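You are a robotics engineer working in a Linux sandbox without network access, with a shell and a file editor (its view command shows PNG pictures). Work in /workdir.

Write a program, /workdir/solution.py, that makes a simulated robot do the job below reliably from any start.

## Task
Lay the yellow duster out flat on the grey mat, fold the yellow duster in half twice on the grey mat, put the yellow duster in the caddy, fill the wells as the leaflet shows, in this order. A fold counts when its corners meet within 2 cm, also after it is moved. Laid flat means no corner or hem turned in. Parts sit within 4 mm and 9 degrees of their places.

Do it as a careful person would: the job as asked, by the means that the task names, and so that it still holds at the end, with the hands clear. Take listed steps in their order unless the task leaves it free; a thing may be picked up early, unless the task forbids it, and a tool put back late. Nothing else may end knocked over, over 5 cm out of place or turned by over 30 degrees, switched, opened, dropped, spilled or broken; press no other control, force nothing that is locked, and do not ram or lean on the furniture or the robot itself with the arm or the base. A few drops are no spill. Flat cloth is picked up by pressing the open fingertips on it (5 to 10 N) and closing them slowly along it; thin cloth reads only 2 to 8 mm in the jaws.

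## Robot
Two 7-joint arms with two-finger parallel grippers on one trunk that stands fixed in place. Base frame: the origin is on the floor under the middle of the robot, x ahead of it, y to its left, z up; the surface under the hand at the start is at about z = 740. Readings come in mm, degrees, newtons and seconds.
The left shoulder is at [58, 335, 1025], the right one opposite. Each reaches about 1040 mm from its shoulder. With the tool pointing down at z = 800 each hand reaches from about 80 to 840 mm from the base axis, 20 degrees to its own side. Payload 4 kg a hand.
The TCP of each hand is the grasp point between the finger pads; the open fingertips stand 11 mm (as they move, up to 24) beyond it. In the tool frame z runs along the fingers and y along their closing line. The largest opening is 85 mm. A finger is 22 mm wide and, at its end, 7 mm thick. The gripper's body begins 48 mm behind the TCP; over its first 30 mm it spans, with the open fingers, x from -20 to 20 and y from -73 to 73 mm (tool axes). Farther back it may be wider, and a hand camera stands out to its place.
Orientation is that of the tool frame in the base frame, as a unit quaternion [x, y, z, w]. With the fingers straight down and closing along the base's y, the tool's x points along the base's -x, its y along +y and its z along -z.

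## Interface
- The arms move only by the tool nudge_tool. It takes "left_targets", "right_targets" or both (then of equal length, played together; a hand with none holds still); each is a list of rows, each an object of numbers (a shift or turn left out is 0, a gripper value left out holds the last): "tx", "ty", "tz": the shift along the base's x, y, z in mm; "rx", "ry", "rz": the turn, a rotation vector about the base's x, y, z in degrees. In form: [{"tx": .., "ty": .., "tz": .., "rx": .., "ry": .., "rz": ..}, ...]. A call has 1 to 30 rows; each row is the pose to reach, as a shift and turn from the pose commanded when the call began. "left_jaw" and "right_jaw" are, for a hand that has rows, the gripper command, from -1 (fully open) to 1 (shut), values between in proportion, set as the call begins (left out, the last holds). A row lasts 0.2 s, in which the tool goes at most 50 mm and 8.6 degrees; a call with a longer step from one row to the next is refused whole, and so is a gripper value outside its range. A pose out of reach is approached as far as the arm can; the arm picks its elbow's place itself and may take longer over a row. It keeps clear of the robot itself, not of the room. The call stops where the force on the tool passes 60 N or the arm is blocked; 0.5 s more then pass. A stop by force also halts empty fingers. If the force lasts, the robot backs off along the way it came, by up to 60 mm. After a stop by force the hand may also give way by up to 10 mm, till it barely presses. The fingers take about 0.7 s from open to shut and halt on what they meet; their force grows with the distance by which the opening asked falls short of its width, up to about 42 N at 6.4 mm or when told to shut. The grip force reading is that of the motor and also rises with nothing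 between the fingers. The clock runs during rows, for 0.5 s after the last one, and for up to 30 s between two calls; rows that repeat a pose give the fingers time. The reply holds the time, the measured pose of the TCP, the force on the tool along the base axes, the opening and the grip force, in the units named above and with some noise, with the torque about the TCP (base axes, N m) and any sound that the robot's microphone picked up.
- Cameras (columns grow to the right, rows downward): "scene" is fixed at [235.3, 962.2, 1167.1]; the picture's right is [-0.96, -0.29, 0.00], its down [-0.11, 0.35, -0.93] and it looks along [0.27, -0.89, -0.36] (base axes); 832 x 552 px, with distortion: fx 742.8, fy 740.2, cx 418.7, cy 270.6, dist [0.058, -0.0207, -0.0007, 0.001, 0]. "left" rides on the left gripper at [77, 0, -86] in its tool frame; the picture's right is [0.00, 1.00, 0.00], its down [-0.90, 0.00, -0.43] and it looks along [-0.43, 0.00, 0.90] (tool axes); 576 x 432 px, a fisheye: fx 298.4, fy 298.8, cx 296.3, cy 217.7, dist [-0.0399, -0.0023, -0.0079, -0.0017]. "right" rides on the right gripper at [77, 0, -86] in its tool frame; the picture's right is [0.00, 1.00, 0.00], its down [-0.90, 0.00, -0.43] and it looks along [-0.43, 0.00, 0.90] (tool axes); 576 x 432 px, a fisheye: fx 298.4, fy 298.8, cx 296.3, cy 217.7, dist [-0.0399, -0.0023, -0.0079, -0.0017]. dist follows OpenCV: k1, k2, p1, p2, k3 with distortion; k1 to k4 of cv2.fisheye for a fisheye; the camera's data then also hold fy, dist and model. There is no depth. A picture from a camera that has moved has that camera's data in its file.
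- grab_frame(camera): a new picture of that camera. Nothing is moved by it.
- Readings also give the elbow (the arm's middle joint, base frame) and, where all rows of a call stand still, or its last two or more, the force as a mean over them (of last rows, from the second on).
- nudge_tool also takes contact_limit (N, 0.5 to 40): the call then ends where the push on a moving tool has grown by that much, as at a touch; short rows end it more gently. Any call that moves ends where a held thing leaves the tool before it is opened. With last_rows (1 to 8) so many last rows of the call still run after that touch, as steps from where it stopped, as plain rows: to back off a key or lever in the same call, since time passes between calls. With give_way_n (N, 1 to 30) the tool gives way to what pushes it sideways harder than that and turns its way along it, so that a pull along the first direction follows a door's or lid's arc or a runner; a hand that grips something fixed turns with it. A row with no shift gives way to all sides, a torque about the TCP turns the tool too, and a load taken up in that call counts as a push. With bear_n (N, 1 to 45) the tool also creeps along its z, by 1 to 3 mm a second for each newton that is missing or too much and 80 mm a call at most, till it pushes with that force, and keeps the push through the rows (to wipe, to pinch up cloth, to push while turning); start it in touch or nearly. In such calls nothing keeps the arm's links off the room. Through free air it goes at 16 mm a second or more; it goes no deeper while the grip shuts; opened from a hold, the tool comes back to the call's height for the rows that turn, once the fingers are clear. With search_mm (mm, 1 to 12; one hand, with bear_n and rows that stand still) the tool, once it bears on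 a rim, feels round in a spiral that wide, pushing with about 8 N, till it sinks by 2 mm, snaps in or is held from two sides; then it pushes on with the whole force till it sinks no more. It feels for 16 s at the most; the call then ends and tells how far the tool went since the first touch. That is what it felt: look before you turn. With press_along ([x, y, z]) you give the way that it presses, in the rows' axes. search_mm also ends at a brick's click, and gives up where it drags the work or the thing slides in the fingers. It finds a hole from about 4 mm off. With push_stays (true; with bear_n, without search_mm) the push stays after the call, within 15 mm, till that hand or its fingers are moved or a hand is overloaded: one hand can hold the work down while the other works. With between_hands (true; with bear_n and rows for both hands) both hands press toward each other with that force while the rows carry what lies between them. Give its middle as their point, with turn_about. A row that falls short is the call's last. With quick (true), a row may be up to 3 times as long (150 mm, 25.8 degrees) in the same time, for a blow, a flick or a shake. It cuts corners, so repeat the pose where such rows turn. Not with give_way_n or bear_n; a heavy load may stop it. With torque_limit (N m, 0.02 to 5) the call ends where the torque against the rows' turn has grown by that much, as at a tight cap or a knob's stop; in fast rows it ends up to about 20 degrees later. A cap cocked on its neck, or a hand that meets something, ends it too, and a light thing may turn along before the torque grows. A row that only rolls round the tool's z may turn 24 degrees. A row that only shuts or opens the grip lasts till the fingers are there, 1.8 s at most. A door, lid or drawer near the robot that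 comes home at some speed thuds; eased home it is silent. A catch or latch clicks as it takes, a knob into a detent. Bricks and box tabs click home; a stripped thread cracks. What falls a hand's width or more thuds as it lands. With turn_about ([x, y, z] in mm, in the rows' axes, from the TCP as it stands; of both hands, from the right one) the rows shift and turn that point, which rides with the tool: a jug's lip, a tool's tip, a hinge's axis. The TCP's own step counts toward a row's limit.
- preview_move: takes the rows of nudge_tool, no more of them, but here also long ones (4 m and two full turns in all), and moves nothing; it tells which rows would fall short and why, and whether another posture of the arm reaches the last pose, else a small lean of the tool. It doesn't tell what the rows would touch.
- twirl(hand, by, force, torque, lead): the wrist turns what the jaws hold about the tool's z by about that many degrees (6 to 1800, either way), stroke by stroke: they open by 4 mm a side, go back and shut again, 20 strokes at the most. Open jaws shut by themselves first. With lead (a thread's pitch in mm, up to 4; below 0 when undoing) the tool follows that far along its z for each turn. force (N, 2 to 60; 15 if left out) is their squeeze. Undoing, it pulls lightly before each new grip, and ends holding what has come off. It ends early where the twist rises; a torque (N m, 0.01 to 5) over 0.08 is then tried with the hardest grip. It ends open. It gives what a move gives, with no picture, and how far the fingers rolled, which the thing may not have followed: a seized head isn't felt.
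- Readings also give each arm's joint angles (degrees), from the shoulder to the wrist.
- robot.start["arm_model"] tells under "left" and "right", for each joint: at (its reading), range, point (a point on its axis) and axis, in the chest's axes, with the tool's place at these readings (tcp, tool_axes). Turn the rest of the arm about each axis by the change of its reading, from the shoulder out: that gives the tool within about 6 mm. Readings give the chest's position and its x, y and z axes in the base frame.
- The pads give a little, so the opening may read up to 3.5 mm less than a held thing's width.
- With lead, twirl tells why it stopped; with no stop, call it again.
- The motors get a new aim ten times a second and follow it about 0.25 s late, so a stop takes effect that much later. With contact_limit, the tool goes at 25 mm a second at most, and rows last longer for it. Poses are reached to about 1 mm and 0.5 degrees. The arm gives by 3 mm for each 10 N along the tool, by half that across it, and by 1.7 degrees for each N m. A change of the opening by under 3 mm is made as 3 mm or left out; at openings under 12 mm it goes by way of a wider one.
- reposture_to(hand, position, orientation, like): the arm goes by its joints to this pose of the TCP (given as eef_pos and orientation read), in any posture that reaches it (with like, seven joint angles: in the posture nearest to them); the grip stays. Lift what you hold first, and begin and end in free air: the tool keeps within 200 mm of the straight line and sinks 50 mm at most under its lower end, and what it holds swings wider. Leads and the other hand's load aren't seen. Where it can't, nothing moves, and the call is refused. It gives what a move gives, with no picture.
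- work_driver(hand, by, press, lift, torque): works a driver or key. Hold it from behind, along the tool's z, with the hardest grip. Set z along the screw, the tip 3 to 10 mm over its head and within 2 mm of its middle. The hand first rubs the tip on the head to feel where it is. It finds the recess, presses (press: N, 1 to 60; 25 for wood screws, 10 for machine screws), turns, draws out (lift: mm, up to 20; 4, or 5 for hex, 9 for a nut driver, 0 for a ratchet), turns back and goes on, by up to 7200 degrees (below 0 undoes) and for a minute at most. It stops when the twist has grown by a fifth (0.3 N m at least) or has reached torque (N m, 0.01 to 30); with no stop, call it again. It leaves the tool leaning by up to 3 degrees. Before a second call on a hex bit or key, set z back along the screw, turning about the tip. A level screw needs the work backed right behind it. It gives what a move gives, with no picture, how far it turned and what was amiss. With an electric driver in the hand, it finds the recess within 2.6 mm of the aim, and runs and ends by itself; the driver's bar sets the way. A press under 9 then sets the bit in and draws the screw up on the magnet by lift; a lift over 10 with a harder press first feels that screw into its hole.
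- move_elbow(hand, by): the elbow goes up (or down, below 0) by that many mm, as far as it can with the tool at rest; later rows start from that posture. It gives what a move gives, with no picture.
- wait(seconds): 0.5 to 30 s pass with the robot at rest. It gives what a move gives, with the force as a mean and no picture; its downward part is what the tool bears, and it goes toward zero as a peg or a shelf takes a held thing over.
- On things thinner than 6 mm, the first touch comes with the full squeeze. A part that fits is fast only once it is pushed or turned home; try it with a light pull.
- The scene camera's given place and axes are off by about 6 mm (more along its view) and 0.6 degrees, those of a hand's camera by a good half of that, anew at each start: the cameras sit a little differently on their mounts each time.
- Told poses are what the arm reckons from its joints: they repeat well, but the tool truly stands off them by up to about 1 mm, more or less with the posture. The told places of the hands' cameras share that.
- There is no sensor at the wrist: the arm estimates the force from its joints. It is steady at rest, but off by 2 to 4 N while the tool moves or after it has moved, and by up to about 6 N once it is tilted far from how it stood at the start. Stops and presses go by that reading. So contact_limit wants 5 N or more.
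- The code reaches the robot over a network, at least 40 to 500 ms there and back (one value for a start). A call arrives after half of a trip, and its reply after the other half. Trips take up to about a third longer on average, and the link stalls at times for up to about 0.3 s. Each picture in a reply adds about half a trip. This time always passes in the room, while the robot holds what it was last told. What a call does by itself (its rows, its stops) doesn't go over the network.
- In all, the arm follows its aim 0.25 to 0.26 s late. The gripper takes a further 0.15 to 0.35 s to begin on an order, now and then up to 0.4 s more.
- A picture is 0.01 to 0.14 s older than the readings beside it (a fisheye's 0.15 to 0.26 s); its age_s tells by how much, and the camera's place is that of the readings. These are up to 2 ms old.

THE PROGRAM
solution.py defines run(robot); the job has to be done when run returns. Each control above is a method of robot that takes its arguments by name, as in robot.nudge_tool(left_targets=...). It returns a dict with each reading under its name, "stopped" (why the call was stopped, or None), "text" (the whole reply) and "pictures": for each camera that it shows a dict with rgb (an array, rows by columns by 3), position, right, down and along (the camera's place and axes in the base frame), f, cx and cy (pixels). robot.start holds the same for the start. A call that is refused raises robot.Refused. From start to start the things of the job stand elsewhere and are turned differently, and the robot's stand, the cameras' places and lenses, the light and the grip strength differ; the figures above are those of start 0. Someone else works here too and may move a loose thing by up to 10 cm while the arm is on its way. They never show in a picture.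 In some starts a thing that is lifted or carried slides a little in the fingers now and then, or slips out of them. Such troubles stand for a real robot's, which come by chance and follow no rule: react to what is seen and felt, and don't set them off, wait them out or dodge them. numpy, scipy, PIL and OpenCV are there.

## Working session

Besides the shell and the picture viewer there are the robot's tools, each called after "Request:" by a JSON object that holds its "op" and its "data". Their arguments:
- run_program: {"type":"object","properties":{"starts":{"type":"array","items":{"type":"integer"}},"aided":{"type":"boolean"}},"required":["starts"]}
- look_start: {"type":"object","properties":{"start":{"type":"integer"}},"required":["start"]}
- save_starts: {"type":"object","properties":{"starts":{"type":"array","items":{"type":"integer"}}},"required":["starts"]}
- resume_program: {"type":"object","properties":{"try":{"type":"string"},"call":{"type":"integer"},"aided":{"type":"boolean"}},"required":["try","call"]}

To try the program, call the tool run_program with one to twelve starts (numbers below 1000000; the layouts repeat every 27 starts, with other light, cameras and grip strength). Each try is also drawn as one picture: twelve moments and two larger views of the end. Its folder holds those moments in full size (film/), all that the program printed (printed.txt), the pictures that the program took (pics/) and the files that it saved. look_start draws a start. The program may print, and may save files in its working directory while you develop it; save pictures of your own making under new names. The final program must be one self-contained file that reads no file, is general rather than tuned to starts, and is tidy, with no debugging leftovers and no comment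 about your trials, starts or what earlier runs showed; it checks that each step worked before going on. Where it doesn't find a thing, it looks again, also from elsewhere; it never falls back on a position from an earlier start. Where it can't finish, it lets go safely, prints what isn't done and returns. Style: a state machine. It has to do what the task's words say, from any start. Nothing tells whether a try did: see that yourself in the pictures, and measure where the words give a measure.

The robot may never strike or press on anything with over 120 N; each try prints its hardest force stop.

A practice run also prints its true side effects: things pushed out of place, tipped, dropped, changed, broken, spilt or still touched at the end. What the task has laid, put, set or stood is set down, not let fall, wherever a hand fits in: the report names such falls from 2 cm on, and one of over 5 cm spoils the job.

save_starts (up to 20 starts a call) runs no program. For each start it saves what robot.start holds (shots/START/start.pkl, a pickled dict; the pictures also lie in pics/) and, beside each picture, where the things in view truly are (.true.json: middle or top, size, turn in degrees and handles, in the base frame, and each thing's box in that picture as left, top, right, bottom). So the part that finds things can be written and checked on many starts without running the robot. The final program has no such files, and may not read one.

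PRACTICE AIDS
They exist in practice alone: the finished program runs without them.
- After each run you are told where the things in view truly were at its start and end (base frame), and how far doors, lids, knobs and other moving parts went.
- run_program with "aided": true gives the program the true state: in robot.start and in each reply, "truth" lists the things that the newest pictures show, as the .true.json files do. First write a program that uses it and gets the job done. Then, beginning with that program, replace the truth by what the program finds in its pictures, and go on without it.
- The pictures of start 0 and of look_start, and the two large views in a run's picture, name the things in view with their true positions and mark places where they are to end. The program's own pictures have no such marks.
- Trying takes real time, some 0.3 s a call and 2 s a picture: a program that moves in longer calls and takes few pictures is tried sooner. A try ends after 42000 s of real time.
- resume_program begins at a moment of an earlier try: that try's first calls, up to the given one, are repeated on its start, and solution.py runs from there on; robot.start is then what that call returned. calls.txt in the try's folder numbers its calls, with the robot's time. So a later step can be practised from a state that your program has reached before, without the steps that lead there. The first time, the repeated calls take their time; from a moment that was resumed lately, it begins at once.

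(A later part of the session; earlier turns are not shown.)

```bash
cd /workdir; ls; wc -l src/*.py dev/*.py; cat src/a_geometry.py src/b_robot.py
```

```text
__pycache__
build.py
crop.py
dev
devlib.py
lg.sh
lib.py
mont.py
pics
pics.py
pr.sh
runs
shots
solution.py
src
st.sh
start0
sv.py
truth.py
v
   90 src/a_geometry.py
  306 src/b_robot.py
  127 src/c_mat.py
   64 src/d_duster.py
  312 src/h_cloth.py
   43 src/y_job.py
    5 dev/_c.py
   14 dev/_rim.py
    1 dev/flat.py
   43 dev/log.py
   36 dev/survey.py
 1041 total
"""Lay out and fold the duster, put it in the caddy, then fill the caddy's wells.

Units are mm, degrees and newtons, in the robot's base frame unless a Frame is named.
A pose is a pair: the place of the TCP and the tool's rotation matrix.
"""
import itertools
import time
from dataclasses import dataclass

import cv2
import numpy as np
from scipy.ndimage import gaussian_filter1d
from scipy.optimize import least_squares
from scipy.spatial.transform import Rotation

LEFT, RIGHT = HANDS = ("left", "right")
UP = np.array([0.0, 0.0, 1.0])
FINGERS_DOWN = np.diag([-1.0, 1.0, -1.0])
TABLE_Z = 740.0


class Setback(Exception):
    """A step did not have the result it should have."""


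# ---------------------------------------------------------------- geometry

def norm(v):
    return np.linalg.norm(v, axis=-1)


def unit(v):
    v = np.asarray(v, float)
    return v / np.maximum(norm(v), 1e-9)[..., None]


def level(v):
    return np.asarray(v, float) * [1, 1, 0]


def wrap(angle, low=-180.0):
    return (angle - low) % 360 + low


def heading(v):
    return np.degrees(np.arctan2(v[1], v[0]))


def toward(angle):
    return np.array([np.cos(np.radians(angle)), np.sin(np.radians(angle)), 0.0])


def turn(rotvec):
    """Rotation matrix of a rotation vector in degrees."""
    return cv2.Rodrigues(np.radians(np.asarray(rotvec, float)))[0]


def rotvec(matrix):
    return Rotation.from_matrix(matrix).as_rotvec(degrees=True)


def attitude(yaw, lean=(0.0, 0.0, 0.0)):
    """Tool rotation: yaw about the vertical, then the fingers lean along a level vector of degrees."""
    return turn(np.cross(lean, UP)) @ turn(UP * yaw) @ FINGERS_DOWN


def yaw_and_lean(tool):
    lean = unit(level(tool[:, 2])) * np.degrees(np.arccos(np.clip(-tool[2, 2], -1, 1)))
    return heading(-(turn(np.cross(UP, lean)) @ tool)[:, 0]), lean


class Frame:
    """A level frame on the table."""

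    def __init__(self, origin, yaw):
        self.origin, self.yaw = np.array(origin, float), float(yaw)
        self.ex, self.ey = toward(yaw), toward(yaw + 90)
        self.axes = np.array([self.ex, self.ey, UP])

    def at(self, x, y, z=0.0):
        return self.origin + x * self.ex + y * self.ey + z * UP

    def world(self, points):
        return self.origin + np.asarray(points, float) @ self.axes

    def local(self, points):
        return (np.asarray(points, float) - self.origin) @ self.axes.T

    def tool(self, yaw, lean_x=0.0, lean_y=0.0):
        return attitude(self.yaw + yaw, lean_x * self.ex + lean_y * self.ey)
# ---------------------------------------------------------------- gripper and cameras

CAMERA_AT = np.array([77.0, 0.0, -86.0])
CAMERA_AXES = turn([0, -25.5, 0]) @ turn([0, 0, 90])
CLEAR_SIGHT = np.array([-0.26, 0.0, 0.966])
TABLE_TINT = np.array([-0.41, -0.05])


def tip_length(opening):
    """How far the fingertips stand beyond the TCP."""
    return np.interp(opening, [0, 25, 35, 45, 60, 85], [24.2, 24, 23.1, 22, 18.8, 11])


def tips_on(point, tool, opening):
    """The pose that has the fingertips' lowest edge at the point."""
    return point - tool[:, 2] * tip_length(opening) + tool[:, 0] * np.clip(8 * tool[2, 0], -1, 1) * 11, tool


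def tips_at(point, tool, opening=0.0):
    """The pose that has the middle between the fingertips at the point."""
    return point - tool[:, 2] * tip_length(opening), tool


def finger_boxes(opening):
    """The fingers, their links and the palm as boxes in the tool frame: lowest and highest corner."""
    pad, tip = opening / 2, tip_length(opening)
    side = np.array([[[-11, pad, tip - 9], [11, pad + 7, tip]],
                     [[-11, pad, tip - 37], [11, pad + 14, tip - 9]],
                     [[-20, min(pad, 22), -48], [20, pad + 13, tip - 36]],
                     [[-14, pad, -48], [14, min(pad + 36, 73), tip - 36]],
                     [[-14, pad, -48], [14, min(pad + 54, 73), tip - 54]]])
    return np.concatenate([side, side * [1, -1, 1], [[[-20, -73, -92], [20, 73, -48]]]])


class Camera:
    """What has been learnt about a hand's camera: its mount error and its colour cast."""

    def __init__(self):
        self.mount, self.gains = np.zeros(6), np.ones(3, np.float32)

    def balance(self, views):
        """Set the gains so that the table, the greenest wide thing in view, gets its proper tint."""
        tints = np.concatenate([view.tint[view.clear & (view.rgb[..., 1] > 60)][::7] for view in views])
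        green = np.array([np.percentile(tints[:, 0], 6), TABLE_TINT[1]])
        for radius in (0.2, 0.12, 0.08, 0.08):
            green = np.median(tints[norm(tints - green) < radius], axis=0)
        self.gains[::2] *= np.exp(TABLE_TINT - green)
        for view in views:
            view.develop()


class View:
    """A picture of a hand's camera, with the pose and the opening of that hand."""

    def __init__(self, picture, camera, pose, opening):
        self.raw, self.camera, self.opening = picture["rgb"], camera, opening
        self.focal = np.array([picture["f"], picture["fy"]])
        self.centre = np.array([picture["cx"], picture["cy"]])
        self.dist = np.array(picture["dist"], float)
        u, _, vt = np.linalg.svd(np.array([picture[k] for k in ("right", "down", "along")]).T + pose[1] @ CAMERA_AXES / 2)
        self.told_place, self.told_axes = (picture["position"] + pose[0] + pose[1] @ CAMERA_AT) / 2, u @ vt
        tool = self.told_axes @ CAMERA_AXES.T
        self.pose = self.told_place - tool @ CAMERA_AT, tool
        self.develop()

    def develop(self):
        """Balanced colours, their tint (logs of red and blue over green) and the pixels clear of the hand."""
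        self.rgb = (np.float32(self.raw) + 8) * self.camera.gains - 8
        logs = np.log(cv2.GaussianBlur(self.rgb, (0, 0), 0.8) + 8)
        self.tint = logs[..., ::2] - logs[..., 1:2]
        hidden = np.full(self.rgb.shape[:2], 1, np.uint8)
        cv2.circle(hidden, tuple(int(v) for v in self.centre), int(self.focal[0] * 0.97), 0, -1)
        for box in finger_boxes(self.opening):
            corners = self.pose[0] + np.array(list(itertools.product(*box.T))) @ self.pose[1].T
            cv2.fillConvexPoly(hidden, cv2.convexHull(np.int32(self.project(corners))), 1)
        hidden[:2] = hidden[-2:] = 1
        self.clear = cv2.dilate(hidden, np.ones((7, 7), np.uint8)) == 0

    def placed(self, mount=None):
        mount = self.camera.mount if mount is None else mount
        return self.told_place + self.told_axes @ mount[:3], self.told_axes @ turn(mount[3:])

    def bent(self, angle):
        k, a2 = self.dist, angle * angle
        return angle * (1 + a2 * (k[0] + a2 * (k[1] + a2 * (k[2] + a2 * k[3]))))

    def project(self, points):
        place, axes = self.placed()
        q = (np.asarray(points, float) - place) @ axes
        radius = np.hypot(q[..., 0], q[..., 1]) + 1e-9
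        angle = np.arctan2(radius, q[..., 2])
        spread = np.where(angle < 1.25, self.bent(angle), angle) / radius
        return q[..., :2] * spread[..., None] * self.focal + self.centre

    def rays(self, pixels, mount=None):
        q = (np.asarray(pixels, float) - self.centre) / self.focal
        radius = norm(q) + 1e-9
        angle = radius.copy()
        for _ in range(6):
            angle += radius - self.bent(angle)
        place, axes = self.placed(mount)
        rays = np.concatenate([q * (np.sin(angle) / radius)[..., None], np.cos(angle)[..., None]], -1)
        return place, rays @ axes.T

    def ground(self, pixels, z, mount=None):
        """Where the pixels' rays meet the level z."""
        place, rays = self.rays(pixels, mount)
        return place + rays * ((z - place[2]) / np.minimum(rays[..., 2], -1e-3))[..., None]

    def sample(self, points, *images):
        """For each image its values at the pixels of the points; zero outside the picture."""
        pixels = np.float32(self.project(points))
        grid = pixels.reshape(len(pixels), -1, 2)
        return [cv2.remap(np.float32(image), grid, None, cv2.INTER_LINEAR).reshape(pixels.shape[:-1] + image.shape[2:])
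                for image in images]


# ---------------------------------------------------------------- arms

TRAVEL_Z = TABLE_Z + 140


class Arm:
    """Closed-form joint angles of an arm, to judge reach and to choose a posture."""

    def __init__(self, start, hand):
        model = start["arm_model"][hand]
        points, axes = np.array(model["point"], float), unit(model["axis"])
        tcp, self.tool = np.array(model["tcp"], float), np.array(model["tool_axes"], float).T
        for i in range(6, -1, -1):
            back = turn(-axes[i] * model["at"][i])
            points[i:], tcp = (points[i:] - points[i]) @ back.T + points[i], back @ (tcp - points[i]) + points[i]
            axes[i:], self.tool = axes[i:] @ back.T, back @ self.tool
        self.signs, self.ranges = np.sign(axes.sum(1)), np.array(model["range"], float)
        self.shoulder = points[1] + start["chest position"]
        self.upper, self.fore, self.hand = np.diff([*points[1::2, 2], tcp[2]])

    def reach(self, pose):
        """From the shoulder to the wrist."""
        return pose[0] - self.hand * pose[1][:, 2] - self.shoulder

    def joints(self, pose, swivel=0.0):
        reach = self.reach(pose)
        way, span = unit(reach), np.clip(norm(reach), 150, self.upper + self.fore - 0.1)
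        along = (self.upper ** 2 + span ** 2 - self.fore ** 2) / (2 * span)
        elbow = way * along + turn(way * swivel) @ unit(UP - way * way[2]) * np.sqrt(self.upper ** 2 - along ** 2)
        angles, frame = [], np.eye(3)
        for limb in (elbow, way * span - elbow, pose[1][:, 2]):
            x, y, z = frame.T @ unit(limb)
            swing, bend = np.degrees([np.arctan2(y, x), np.arccos(np.clip(z, -1, 1))])
            if len(angles) == 4 and abs(swing) > 90:
                swing, bend = wrap(swing + 180), -bend
            frame = frame @ turn(UP * swing) @ turn([0, bend, 0])
            angles += [swing, bend]
        return np.array(angles + [heading((frame.T @ pose[1] @ self.tool.T)[:, 0])]) * self.signs

    def slack(self, pose):
        """Degrees left to the nearest limit; a stretched arm counts as one."""
        joints = self.joints(pose)
        return min(np.min(joints - self.ranges[:, 0]), np.min(self.ranges[:, 1] - joints), joints[3] - 20)

    def wound_yaw(self, pose, joints=None):
        """The pose's yaw, counted on through whole turns as the wrist has to make them."""
        cut = heading(self.reach(pose))
        if joints is not None:
            angles = np.array(joints) * self.signs
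            cut -= angles[6] + angles[4] * np.cos(np.radians(angles[5]))
        return wrap(yaw_and_lean(pose[1])[0], cut)


class Rig:
    """The robot, with its latest readings and moves given as poses."""

    def __init__(self, robot):
        self.robot, self.reading = robot, robot.start
        self.arms = {hand: Arm(robot.start, hand) for hand in HANDS}
        self.cameras = {hand: Camera() for hand in HANDS}

    def call(self, control, **arguments):
        try:
            self.reading = getattr(self.robot, control)(**arguments)
        except self.robot.Refused as refusal:
            raise Setback(f"{control} was refused: {refusal}") from None
        return self.reading["stopped"]

    def pose(self, hand):
        return (np.array(self.reading[hand + "_eef_pos"], float),
                Rotation.from_quat(self.reading[hand + "_orientation"]).as_matrix())

    def opening(self, hand):
        return self.reading[hand + "_width"]

    def force(self, hand):
        return np.array(self.reading[hand + "_wrist_force"], float)

    def view(self, hand, picture):
        return View(picture, self.cameras[hand], self.pose(hand), self.opening(hand))

    def look(self, hand):
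        time.sleep(0.4)
        return self.view(hand, self.robot.grab_frame(camera=hand)["pictures"][hand])

    def rows(self, hand, path):
        place, tool = self.pose(hand)
        rows, last = [], np.zeros(3)
        for point, rotation in path:
            spin = rotvec(rotation @ tool.T)
            last = spin - 360 * unit(spin) if norm(spin) > 90 and spin @ last < 0 else spin
            rows.append(dict(zip(("tx", "ty", "tz", "rx", "ry", "rz"), map(float, [*(point - place), *last]))))
        return rows

    def nudge(self, rows, jaws=None, **options):
        options.update({hand + "_targets": rows[hand] for hand in rows})
        options.update({hand + "_jaw": float(np.clip(1 - opening / 42.5, -1, 1)) for hand, opening in (jaws or {}).items()})
        return self.call("nudge_tool", **options)

    def hold(self, hands, jaws=None, rows=1, **options):
        return self.nudge({hand: [{"tz": 0.0}] * rows for hand in hands}, jaws, **options)

    def paths(self, goals, step, swing, unwind):
        """Poses in small steps through each hand's goals, all hands reaching theirs together."""
        def state(hand, pose, last_yaw):
            yaw, lean = yaw_and_lean(pose[1])
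            return np.r_[pose[0], lean, self.arms[hand].wound_yaw(pose) if unwind else wrap(yaw, last_yaw - 180)]

        goals = {hand: goal if isinstance(goal, list) else [goal] for hand, goal in goals.items()}
        now, paths = {}, {hand: [] for hand in goals}
        for hand in goals:
            now[hand] = state(hand, self.pose(hand), 0)
            now[hand][6] = self.arms[hand].wound_yaw(self.pose(hand), self.reading[hand + "_joint angles"])
        for leg in zip(*goals.values()):
            ways = {hand: state(hand, pose, now[hand][6]) - now[hand] for hand, pose in zip(goals, leg)}
            count = int(max(max(norm(way[:3]) / step, norm(way[3:]) / swing) for way in ways.values())) + 1
            for hand, way in ways.items():
                states = [now[hand] + way * (k + 1) / count for k in range(count)]
                paths[hand] += [(s[:3], attitude(s[6], s[3:6])) for s in states]
                now[hand] = states[-1]
        return paths

    def miss(self, hand, pose):
        place, tool = self.pose(hand)
        return max(norm(place - pose[0]), 2 * norm(rotvec(tool @ pose[1].T)))

    def move(self, goals, jaws=None, step=40.0, swing=7.5, unwind=False, **options):
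        """Move through the goals. Returns why the robot stopped, if it did."""
        paths = self.paths(goals, step, swing, unwind)
        for first in range(0, len(next(iter(paths.values()))), 30):
            parts = {hand: path[first:first + 30] for hand, path in paths.items()}
            stopped = self.nudge({hand: self.rows(hand, part) for hand, part in parts.items()}, jaws, **options)
            if stopped:
                return stopped
            jaws = None
            if "bear_n" not in options and any(self.miss(hand, part[-1]) > 4 for hand, part in parts.items()):
                rest = self.paths({hand: part[-1] for hand, part in parts.items()}, step, swing, False)
                stopped = self.nudge({hand: self.rows(hand, path[:30]) for hand, path in rest.items()}, **options)
                if stopped or any(self.miss(hand, part[-1]) > 8 for hand, part in parts.items()):
                    return stopped or "out of reach"
        return None

    def shift(self, shifts, **options):
        return self.move({hand: (self.pose(hand)[0] + by, self.pose(hand)[1]) for hand, by in shifts.items()}, **options)

    def repose(self, hand, pose):
        """Go to the pose by the joints, into the posture with the elbow up."""
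        return self.call("reposture_to", hand=hand, position=pose[0].tolist(), like=self.arms[hand].joints(pose).tolist(),
                         orientation=Rotation.from_matrix(pose[1]).as_quat().tolist())

    def go(self, goals, **options):
        stopped = self.move(goals, **options)
        if stopped:
            raise Setback(f"a move was stopped: {stopped}")

    def fly(self, goals, jaws=None, height=TRAVEL_Z):
        """Go to the goals through free air: up, across and down."""
        def raised(pose):
            return np.r_[pose[0][:2], max(pose[0][2], height)], pose[1]

        legs = {hand: [raised(self.pose(hand)), raised(goal), goal] for hand, goal in goals.items()}
        if self.move(legs, jaws, step=45, swing=8, unwind=True):
            for hand, goal in goals.items():
                if self.miss(hand, goal) > 8:
                    self.move({hand: raised(self.pose(hand))})
                    self.repose(hand, raised(goal))
            self.go(goals, jaws=jaws)

    def roomy(self, hand, choices, poses_of, slack=4.0):
        """The first choice whose poses leave the arm that much slack, else the one that leaves most."""
        def least(choice):
            return min(self.arms[hand].slack(pose) for pose in poses_of(choice))

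        for choice in choices:
            if least(choice) >= slack:
                return choice
        return max(choices, key=least)

    def viewpoint(self, hand, target, yaw, distance, lean=(0.0, 0.0, 0.0)):
        """A pose in easy reach from which the camera has the target clear of the fingers."""
        outward = unit(level(target - self.arms[hand].shoulder))
        tools = [attitude(yaw + twist, lean + extra * outward) for extra, twist in
                 sorted(itertools.product(range(-20, 50, 5), range(-45, 46, 15)), key=lambda o: 3 * abs(o[0]) + abs(o[1]))]
        poses = [(target - tool @ (distance * CLEAR_SIGHT + CAMERA_AT), tool) for tool in tools]
        return self.roomy(hand, poses, lambda pose: [pose], 15)

    def look_at(self, hand, target, yaw, distance, lean=(0.0, 0.0, 0.0)):
        self.fly({hand: self.viewpoint(hand, target, yaw, distance, lean)})
        return self.look(hand)
```

```bash
cd /workdir; cat src/h_cloth.py
```

```text
# ---------------------------------------------------------------- handling the duster

PINCH = 46.0
GATHER, STEPS = 38.0, 0
GRIPS = {LEFT: np.array([23.0, -23, 0]), RIGHT: np.array([-20.0, -30, 0])}
PLEATS = {LEFT: -45, RIGHT: 0}
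LEANS = {LEFT: (10, 50), RIGHT: (10, 40)}
PRESS = {"bear_n": 7, "press_along": [0, 0, -1]}
SIGN = {LEFT: 1, RIGHT: -1}


def pad_at(point, tool, opening, outward):
    """The pose that has the outer pad's end over the point, the finger's lowest edge at its height."""
    across = tool[:, 1] * np.sign(tool[:, 1] @ outward)
    lift = max(0.0, -7 * across[2]) + 11 * abs(tool[2, 0])
    return point - tool[:, 2] * tip_length(opening) - across * opening / 2 + UP * lift, tool


def way_off_rim(site, point, wanted):
    """The tug at the point, nearest to the wanted one, that leaves the site all on the mat or all off it."""
    def beyond(points):
        over = np.abs(points[..., :2]) - MAT_HALF
        return np.where(over.max(-1) > 0, norm(np.maximum(over, 0)), over.max(-1))

    for size, angle in itertools.product(range(0, 61, 6), range(0, 360, 30)):
        by, margin = wanted + size * toward(angle), 5 if size else 0
        track = beyond(point + np.linspace(0, 1, 20)[:, None] * by)
        climbs = ((track[1:] < 14) & (track[1:] < track[:-1] - 0.01) & (track[:-1] > 0)).any()
        if not climbs and (beyond(site + by).min() > 9 + margin or beyond(site + by).max() < -5 - margin):
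            return by
    return wanted


class ClothHands(Rig):
    """The grips for cloth."""

    def press(self, hands):
        for _ in range(4):
            self.hold(hands, rows=3, **PRESS)
            if all(self.force(hand)[2] > PRESS["bear_n"] - 2.5 for hand in hands):
                return
        raise Setback("the fingertips found nothing to press on")

    def check_grip(self, hands, least=0.6):
        for hand in hands:
            if self.opening(hand) < least:
                raise Setback(f"the {hand} hand does not hold the duster")

    def touch(self, places, opening):
        """Bring the fingertips down on the places, which are points with tools, and press."""
        self.go({hand: [tips_on(point + UP * z, tool, opening) for z in (30, 2)] for hand, (point, tool) in places.items()})
        self.press(places)

    def ease(self, hands):
        """Rise until the fingertips are just clear."""
        heights = {hand: self.pose(hand)[0][2] + 1.2 for hand in hands}
        for _ in range(6):
            pressing = [hand for hand in hands if self.pose(hand)[0][2] < heights[hand]]
            if pressing:
                self.nudge({hand: [{"tz": 3.0}] for hand in pressing})

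    def pinch(self, places, opening, steps):
        """Press the open fingertips on the cloth and close them slowly along it."""
        self.touch(places, opening)
        for gap in np.linspace(opening, 13, steps + 1)[1:]:
            self.hold(places, dict.fromkeys(places, gap), **PRESS)
        self.hold(places, dict.fromkeys(places, 0), rows=2, **PRESS)
        self.ease(places)
        self.check_grip(places, 1.0)

    def wipe(self, shifts, jaws=None):
        """Slide the fingertips along the cloth, pressing on it."""
        count = int(max(norm(by) for by in shifts.values()) / 8) + 1
        shares = np.minimum(np.arange(1, count + 2) / count, 1)[:30]
        self.nudge({hand: [{"tx": by[0] * k, "ty": by[1] * k} for k in shares] for hand, by in shifts.items()}, jaws, **PRESS)

    def tug(self, tugs):
        """Drag the top layer with the shut fingertips. Each hand has a point and a shift."""
        places = {}
        for hand, (point, by) in tugs.items():
            outward = unit(level(point - self.arms[hand].shoulder))
            tools = [attitude(180 - 70 * SIGN[hand], lean * outward) for lean in range(0, 46, 5)]
            places[hand] = point, self.roomy(hand, tools, lambda tool: [tips_on(point + k * by + UP * 50, tool, 0) for k in (0, 1)], 8)
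        self.fly({hand: tips_on(point + UP * 40, tool, 0) for hand, (point, tool) in places.items()}, dict.fromkeys(tugs, 0), TABLE_Z + 90)
        self.touch(places, 0)
        self.wipe({hand: by for hand, (_, by) in tugs.items()})
        self.rise(tugs, 50)

    def rise(self, hands, height):
        self.nudge({hand: [{"tz": height * k} for k in (0.3, 1.0)] for hand in hands})

    def scoop(self, edges, inward, tools, openings):
        """Slide a finger under the layers that stand over the mat's edge, and shut on them.

        Edges are points at the foot of the mat's edge; tools(hand, share) leans the finger in by that share.
        """
        def poses(way, z, share=1.0, opening=99):
            return {hand: pad_at(edge + inward * way + UP * z, tools(hand, share), min(opening, openings[hand]), -inward)
                    for hand, edge in edges.items()}

        def path(*steps):
            return {hand: [poses(*step)[hand] for step in steps] for hand in edges}

        self.go(path((-14, 20), (-14, -0.3)), jaws=openings, step=8)
        self.go(path((-1, -0.3)), step=1.5)
        self.go(path((2, 4), (12, 13), (19, 15)), step=1.5)
        for opening, z, share in ((32, 14, 0.6), (20, 12, 0.2), (12, 11, 0), (0, 11, 0)):
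            self.move(poses(19, z, share, opening), dict.fromkeys(edges, opening), step=3, swing=3)
        self.hold(edges, dict.fromkeys(edges, 0))
        self.check_grip(edges, 1.0)

    def carry(self, paths, **options):
        """Move with the cloth in the hands, and check that it is still there."""
        stopped = self.move(paths, **{"swing": 5, **options})
        self.check_grip(paths)
        if stopped:
            raise Setback(f"a move with the duster was stopped: {stopped}")


class DusterSteps:
    """The states that bring the duster from the table into the caddy."""

    def park(self, *hands):
        self.rig.fly({hand: (self.mat.at(-80, SIGN[hand] * 290, 240), self.mat.tool(180 - SIGN[hand] * 50)) for hand in hands})

    def see_mat_top(self, x, y):
        """The duster on the mat, seen by the left hand with the right one out of the way."""
        self.park(RIGHT)
        self.rig.fly({LEFT: self.rig.viewpoint(LEFT, self.mat.at(x, y), 90, 380)}, {LEFT: 4})
        return Patch([self.rig.look(LEFT)], self.mat, (-280, 280), (-280, 280))

    def find_duster(self):
        """Look for the duster beside the mat, from more places until its left corners are seen."""
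        views, aim = [], self.mat.at(160, -310)
        for yaw, distance in ((290, 400), (200, 400), (120, 400), (200, 480)):
            views.append(self.rig.look_at(RIGHT, aim, yaw, distance))
            try:
                patch = Patch(views[::-1], self.mat, (-300, 600), (-620, 300), -3)
            except Setback:
                aim = self.mat.at(0, -150)
                continue
            aim = self.mat.world(patch.centre)
            if all(corner is not None for corner in patch.corners()[1:3]) and patch.is_edge.mean() > 0.85:
                self.duster = patch
                return self.clear_corners
        raise Setback("the duster's corners were not found")

    def left_edge(self):
        """The duster's left corners by the hand that takes them, and that edge's frame."""
        far, near = self.duster.corners()[1:3]
        return {LEFT: near, RIGHT: far}, Frame([0, 0, 0], heading(far - near))

    def corner_pose(self, hand, point, turned):
        """The pose at a corner, the left edge being turned so far; the hand leans as little as its reach allows."""
        way = toward(self.mat.yaw + turned + PLEATS[hand])
        poses = [tips_on(point, attitude(heading(way) + 180, lean * way), 0) for lean in range(*LEANS[hand], 2)]
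        return self.rig.roomy(hand, poses, lambda pose: [pose], 8)

    def clear_corners(self):
        """Tug a corner aside if it is too far away, or if its pinch would lie across the mat's rim."""
        corners, edge = self.left_edge()

        def in_reach(pull):
            return all(self.rig.arms[hand].slack(self.corner_pose(hand, self.mat.world(
                corner + edge.world(GRIPS[hand]) - edge.ex * pull), edge.yaw)) > 4 for hand, corner in corners.items())

        pull = 0 if in_reach(0) else next((pull + 25 for pull in range(10, 200, 10) if in_reach(pull)), 0)
        for hand, corner in corners.items():
            site = corner + edge.world([GRIPS[hand] + toward(PLEATS[hand] + 90) * across * (GATHER / 2 + 7) - [drawn, 0, 0]
                                        for across in (-1, 0, 1) for drawn in (0, 14 * (hand == RIGHT))])
            point = corner + edge.at(SIGN[hand] * 14, -14)
            by = way_off_rim(site, point, -edge.ex * pull * (hand == LEFT))
            if norm(by) > 0:
                self.rig.tug({RIGHT: (self.mat.world(point + UP * 3), by @ self.mat.axes)})
                return self.find_duster
        return self.lay_flat

    def pinch_corner(self, hand, corner, edge, tool):
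        """Look at the corner again from close by, then pinch it."""
        rig, mat = self.rig, self.mat
        behind = mat.world(corner + edge.world(GRIPS[hand])) - tool @ [20, 0, 65]
        rig.fly({hand: tips_on(behind + UP * 15, tool, GATHER)}, {hand: GATHER}, TABLE_Z + 90)
        near = [(value - 70, value + 70) for value in corner[:2]]
        seen = Patch([rig.look(hand)], mat, *near, corner[2]).corner(edge.yaw + 90 + 45 * SIGN[hand])
        if seen is None or norm(seen - corner) > 35:
            raise Setback("the duster's corner is not where it was")
        point = mat.world(seen + edge.world(GRIPS[hand]))
        rig.pinch({hand: (point + UP * 2, tool)}, GATHER, STEPS)
        return point

    def lay_flat(self):
        """Pinch the two left corners, let the duster hang out beside the mat and draw it down onto it."""
        rig, mat, pose = self.rig, self.mat, self.corner_pose
        corners, edge = self.left_edge()
        above = {hand: pose(hand, mat.world(corners[hand] + edge.world(GRIPS[hand])) + UP * 30, edge.yaw) for hand in HANDS}
        rig.fly({RIGHT: pose(RIGHT, mat.world(corners[RIGHT]) + UP * 170, edge.yaw)})
        grips = {LEFT: self.pinch_corner(LEFT, corners[LEFT], edge, above[LEFT][1])}
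        grips[RIGHT] = self.pinch_corner(RIGHT, corners[RIGHT] - edge.ex * GATHER / 3, edge, above[RIGHT][1])

        outward = {LEFT: toward(mat.yaw + 135), RIGHT: mat.ey}
        ends = {hand: mat.world(GRIPS[hand] + [-SIGN[hand] * DUSTER / 2, DUSTER / 2, 1]) - outward[hand] * GATHER / 2 for hand in HANDS}
        hung = {hand: ends[hand] - mat.ey * 280 + UP * (mat.local(ends[hand])[1] + 160) for hand in HANDS}
        rig.carry({hand: [pose(hand, grips[hand] + (hung[hand] - grips[hand]) * [t, t, t ** 0.7], edge.yaw * (1 - t))
                          for t in np.linspace(0, 1, 9)[1:]] for hand in HANDS}, step=25)
        rig.carry({hand: [pose(hand, point, 0) for point in (
            hung[hand] + mat.ey * 20 - UP * 30, ends[hand] - mat.ey * 50 + UP * 45, ends[hand] - mat.ey * 4 + UP * 20)]
            for hand in HANDS}, step=20)
        rig.carry({hand: [pose(hand, ends[hand] - mat.ey * (4 + back) + UP * z, 0) for back, z in ((0, 12), (10, 4), (14, 1))]
                   for hand in HANDS}, step=5)
        self.peek()
        rig.press(HANDS)
        rig.wipe({hand: outward[hand] * GATHER / 2 for hand in HANDS}, dict.fromkeys(HANDS, GATHER + 3))
        rig.wipe(dict.fromkeys(HANDS, mat.ey * 18))
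        rig.rise(HANDS, 50)
        return self.check_flat

    def peek(self):
        pass

    def check_flat(self):
        """Go on to fold if the duster lies square and flat."""
        self.duster = patch = self.see_mat_top(-10, 45)
        corners = patch.corners(0)
        if any(corner is None for corner in corners):
            raise Setback("a corner of the duster is hidden")
        sides = norm(np.roll(corners, -1, 0) - corners)
        print(sides.round(), patch.hollows(corners).round())
        if min(sides) > DUSTER - 11 and max(patch.hollows(corners)) < 15 and np.abs(corners).max() < MAT_HALF - 12:
            return self.fold_once
        return self.stretch

    def stretch(self):
        """Draw two opposite corners apart to their places."""
        corners, ways = self.duster.corners(0), np.array([toward(angle) for angle in (-45, 45, 135, 225)])
        gaps = level(ways * (DUSTER / np.sqrt(2) + 1) - corners)
        pair = max(({RIGHT: 0, LEFT: 2}, {RIGHT: 3, LEFT: 1}), key=lambda pair: norm(gaps[list(pair.values())]).sum())
        self.rig.tug({hand: (self.mat.world(corners[k] - ways[k] * 18), gaps[k] @ self.mat.axes) for hand, k in pair.items()})
        return self.check_flat

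    def fold_once(self):
        """Lift the duster by the middles of its side edges and lay it down double, hems at the mat's near edge."""
        rig, mat, patch = self.rig, self.mat, self.duster
        corners = patch.corners()
        middles = {LEFT: (corners[1] + corners[2]) / 2, RIGHT: (corners[0] + corners[3]) / 2}
        for hand, middle in middles.items():
            middle[1] = SIGN[hand] * (patch.extent(90 * SIGN[hand], middle[0] - 35, middle[0] + 35) - 16)
        crease = middles[LEFT] - middles[RIGHT]
        places = {hand: (mat.world(middles[hand]), mat.tool(heading(crease) + (0 if hand == LEFT else 180))) for hand in HANDS}
        rig.fly({hand: tips_at(point + UP * 60, tool) for hand, (point, tool) in places.items()}, dict.fromkeys(HANDS, PINCH))
        rig.pinch(places, PINCH, 7)

        right = -MAT_HALF - 5 + (middles[RIGHT] - corners[0]) @ unit(crease)
        sides = {RIGHT: right, LEFT: right + norm(crease)}

        def spine(hand, x, z, lean=10):
            return tips_at(mat.at(x, sides[hand], z), mat.tool(180 - 90 * SIGN[hand], -lean))

        rig.carry({hand: [(rig.pose(hand)[0] + UP * 100, rig.pose(hand)[1]), spine(hand, -231, 161)] for hand in HANDS}, step=20)
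        rig.carry({hand: [spine(hand, *way) for way in ((-221, 124), (-151, 82), (-90, 28), (-70, 10))] for hand in HANDS}, step=10)
        pull = dict.fromkeys(HANDS, -70.0)
        for _ in range(4):
            hems = {hand: Patch([rig.look(hand)], mat, (-250, -100), (sides[hand] - 90, sides[hand] + 90), -1).extent(
                180, sides[hand] - 25 - 15 * SIGN[hand], sides[hand] + 25 - 15 * SIGN[hand]) for hand in HANDS}
            over = {hand: max(0.0, hems[hand] - MAT_HALF - 7) for hand in HANDS}
            if max(over.values()) < 1.5:
                break
            pull = {hand: pull[hand] + 0.9 * over[hand] for hand in HANDS}
            rig.carry({hand: spine(hand, pull[hand], 8) for hand in HANDS}, step=4)
        rig.move({hand: spine(hand, pull[hand] + 6, 6) for hand in HANDS}, dict.fromkeys(HANDS, 16), step=4)
        rig.go({hand: [spine(hand, pull[hand] + 30, 8), spine(hand, pull[hand] + 35, 80, 5)] for hand in HANDS}, step=10)
        return self.check_strip

    def check_strip(self):
        self.duster = self.see_mat_top(-90, 0)
        return self.fold_twice

    def fold_twice(self):
        """Scoop up the strip's right end and turn it over onto the left end."""
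        rig, mat = self.rig, self.mat
        end = self.duster.extent(90, -170, -60)
        xs, yaws, openings = {LEFT: -167, RIGHT: -62}, {LEFT: 0, RIGHT: 180}, {LEFT: 56, RIGHT: 44}
        edges = {hand: mat.at(xs[hand], -MAT_HALF, -4) for hand in HANDS}
        out = {RIGHT: 0, LEFT: rig.roomy(LEFT, range(0, 36, 3), lambda lean: [
            pad_at(edges[LEFT] - mat.ey * 14 + UP * 30, mat.tool(0, lean, 8), 56, -mat.ey)], 0)}

        def tool(hand, lean):
            return mat.tool(yaws[hand], out[hand], lean)

        def leaning_in(hand, share):
            return tool(hand, share * (8 if hand == LEFT else 10))

        hover = {hand: pad_at(edges[hand] - mat.ey * 14 + UP * 30, leaning_in(hand, 1), openings[hand], -mat.ey) for hand in HANDS}
        rig.fly({LEFT: hover[LEFT]}, {LEFT: openings[LEFT]})
        rig.fly({RIGHT: (hover[RIGHT][0] + mat.at(70, -70) - mat.origin, hover[RIGHT][1])}, {RIGHT: openings[RIGHT]})
        rig.go({RIGHT: hover[RIGHT]}, step=20)
        rig.scoop(edges, mat.ey, leaning_in, openings)

        back = {hand: rig.roomy(hand, (20, 15, 10, 5, 0), lambda lean: [tips_at(mat.at(xs[hand], end + 12, 22), tool(hand, -lean))])
                for hand in HANDS}

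        def path(*steps):
            return {hand: [tips_at(mat.at(xs[hand], y, z), tool(hand, -share * back[hand])) for y, z, share in steps] for hand in HANDS}

        rig.carry(path((-140, 55, 0), (-90, 90, 0.25), (-30, 100, 0.5), (30, 85, 0.5),
                       (end - 45, 50, 0.75), (end - 19, 22, 1), (end - 14, 11, 1)), step=12)
        rig.move(path((end - 4, 12, 1)), dict.fromkeys(HANDS, 24), step=4)
        rig.go(path((end + 12, 22, 1), (end + 20, 100, 0.5)), step=12, swing=5)
        return self.check_packet

    def check_packet(self):
        self.duster = self.see_mat_top(-90, 50)
        return None
```

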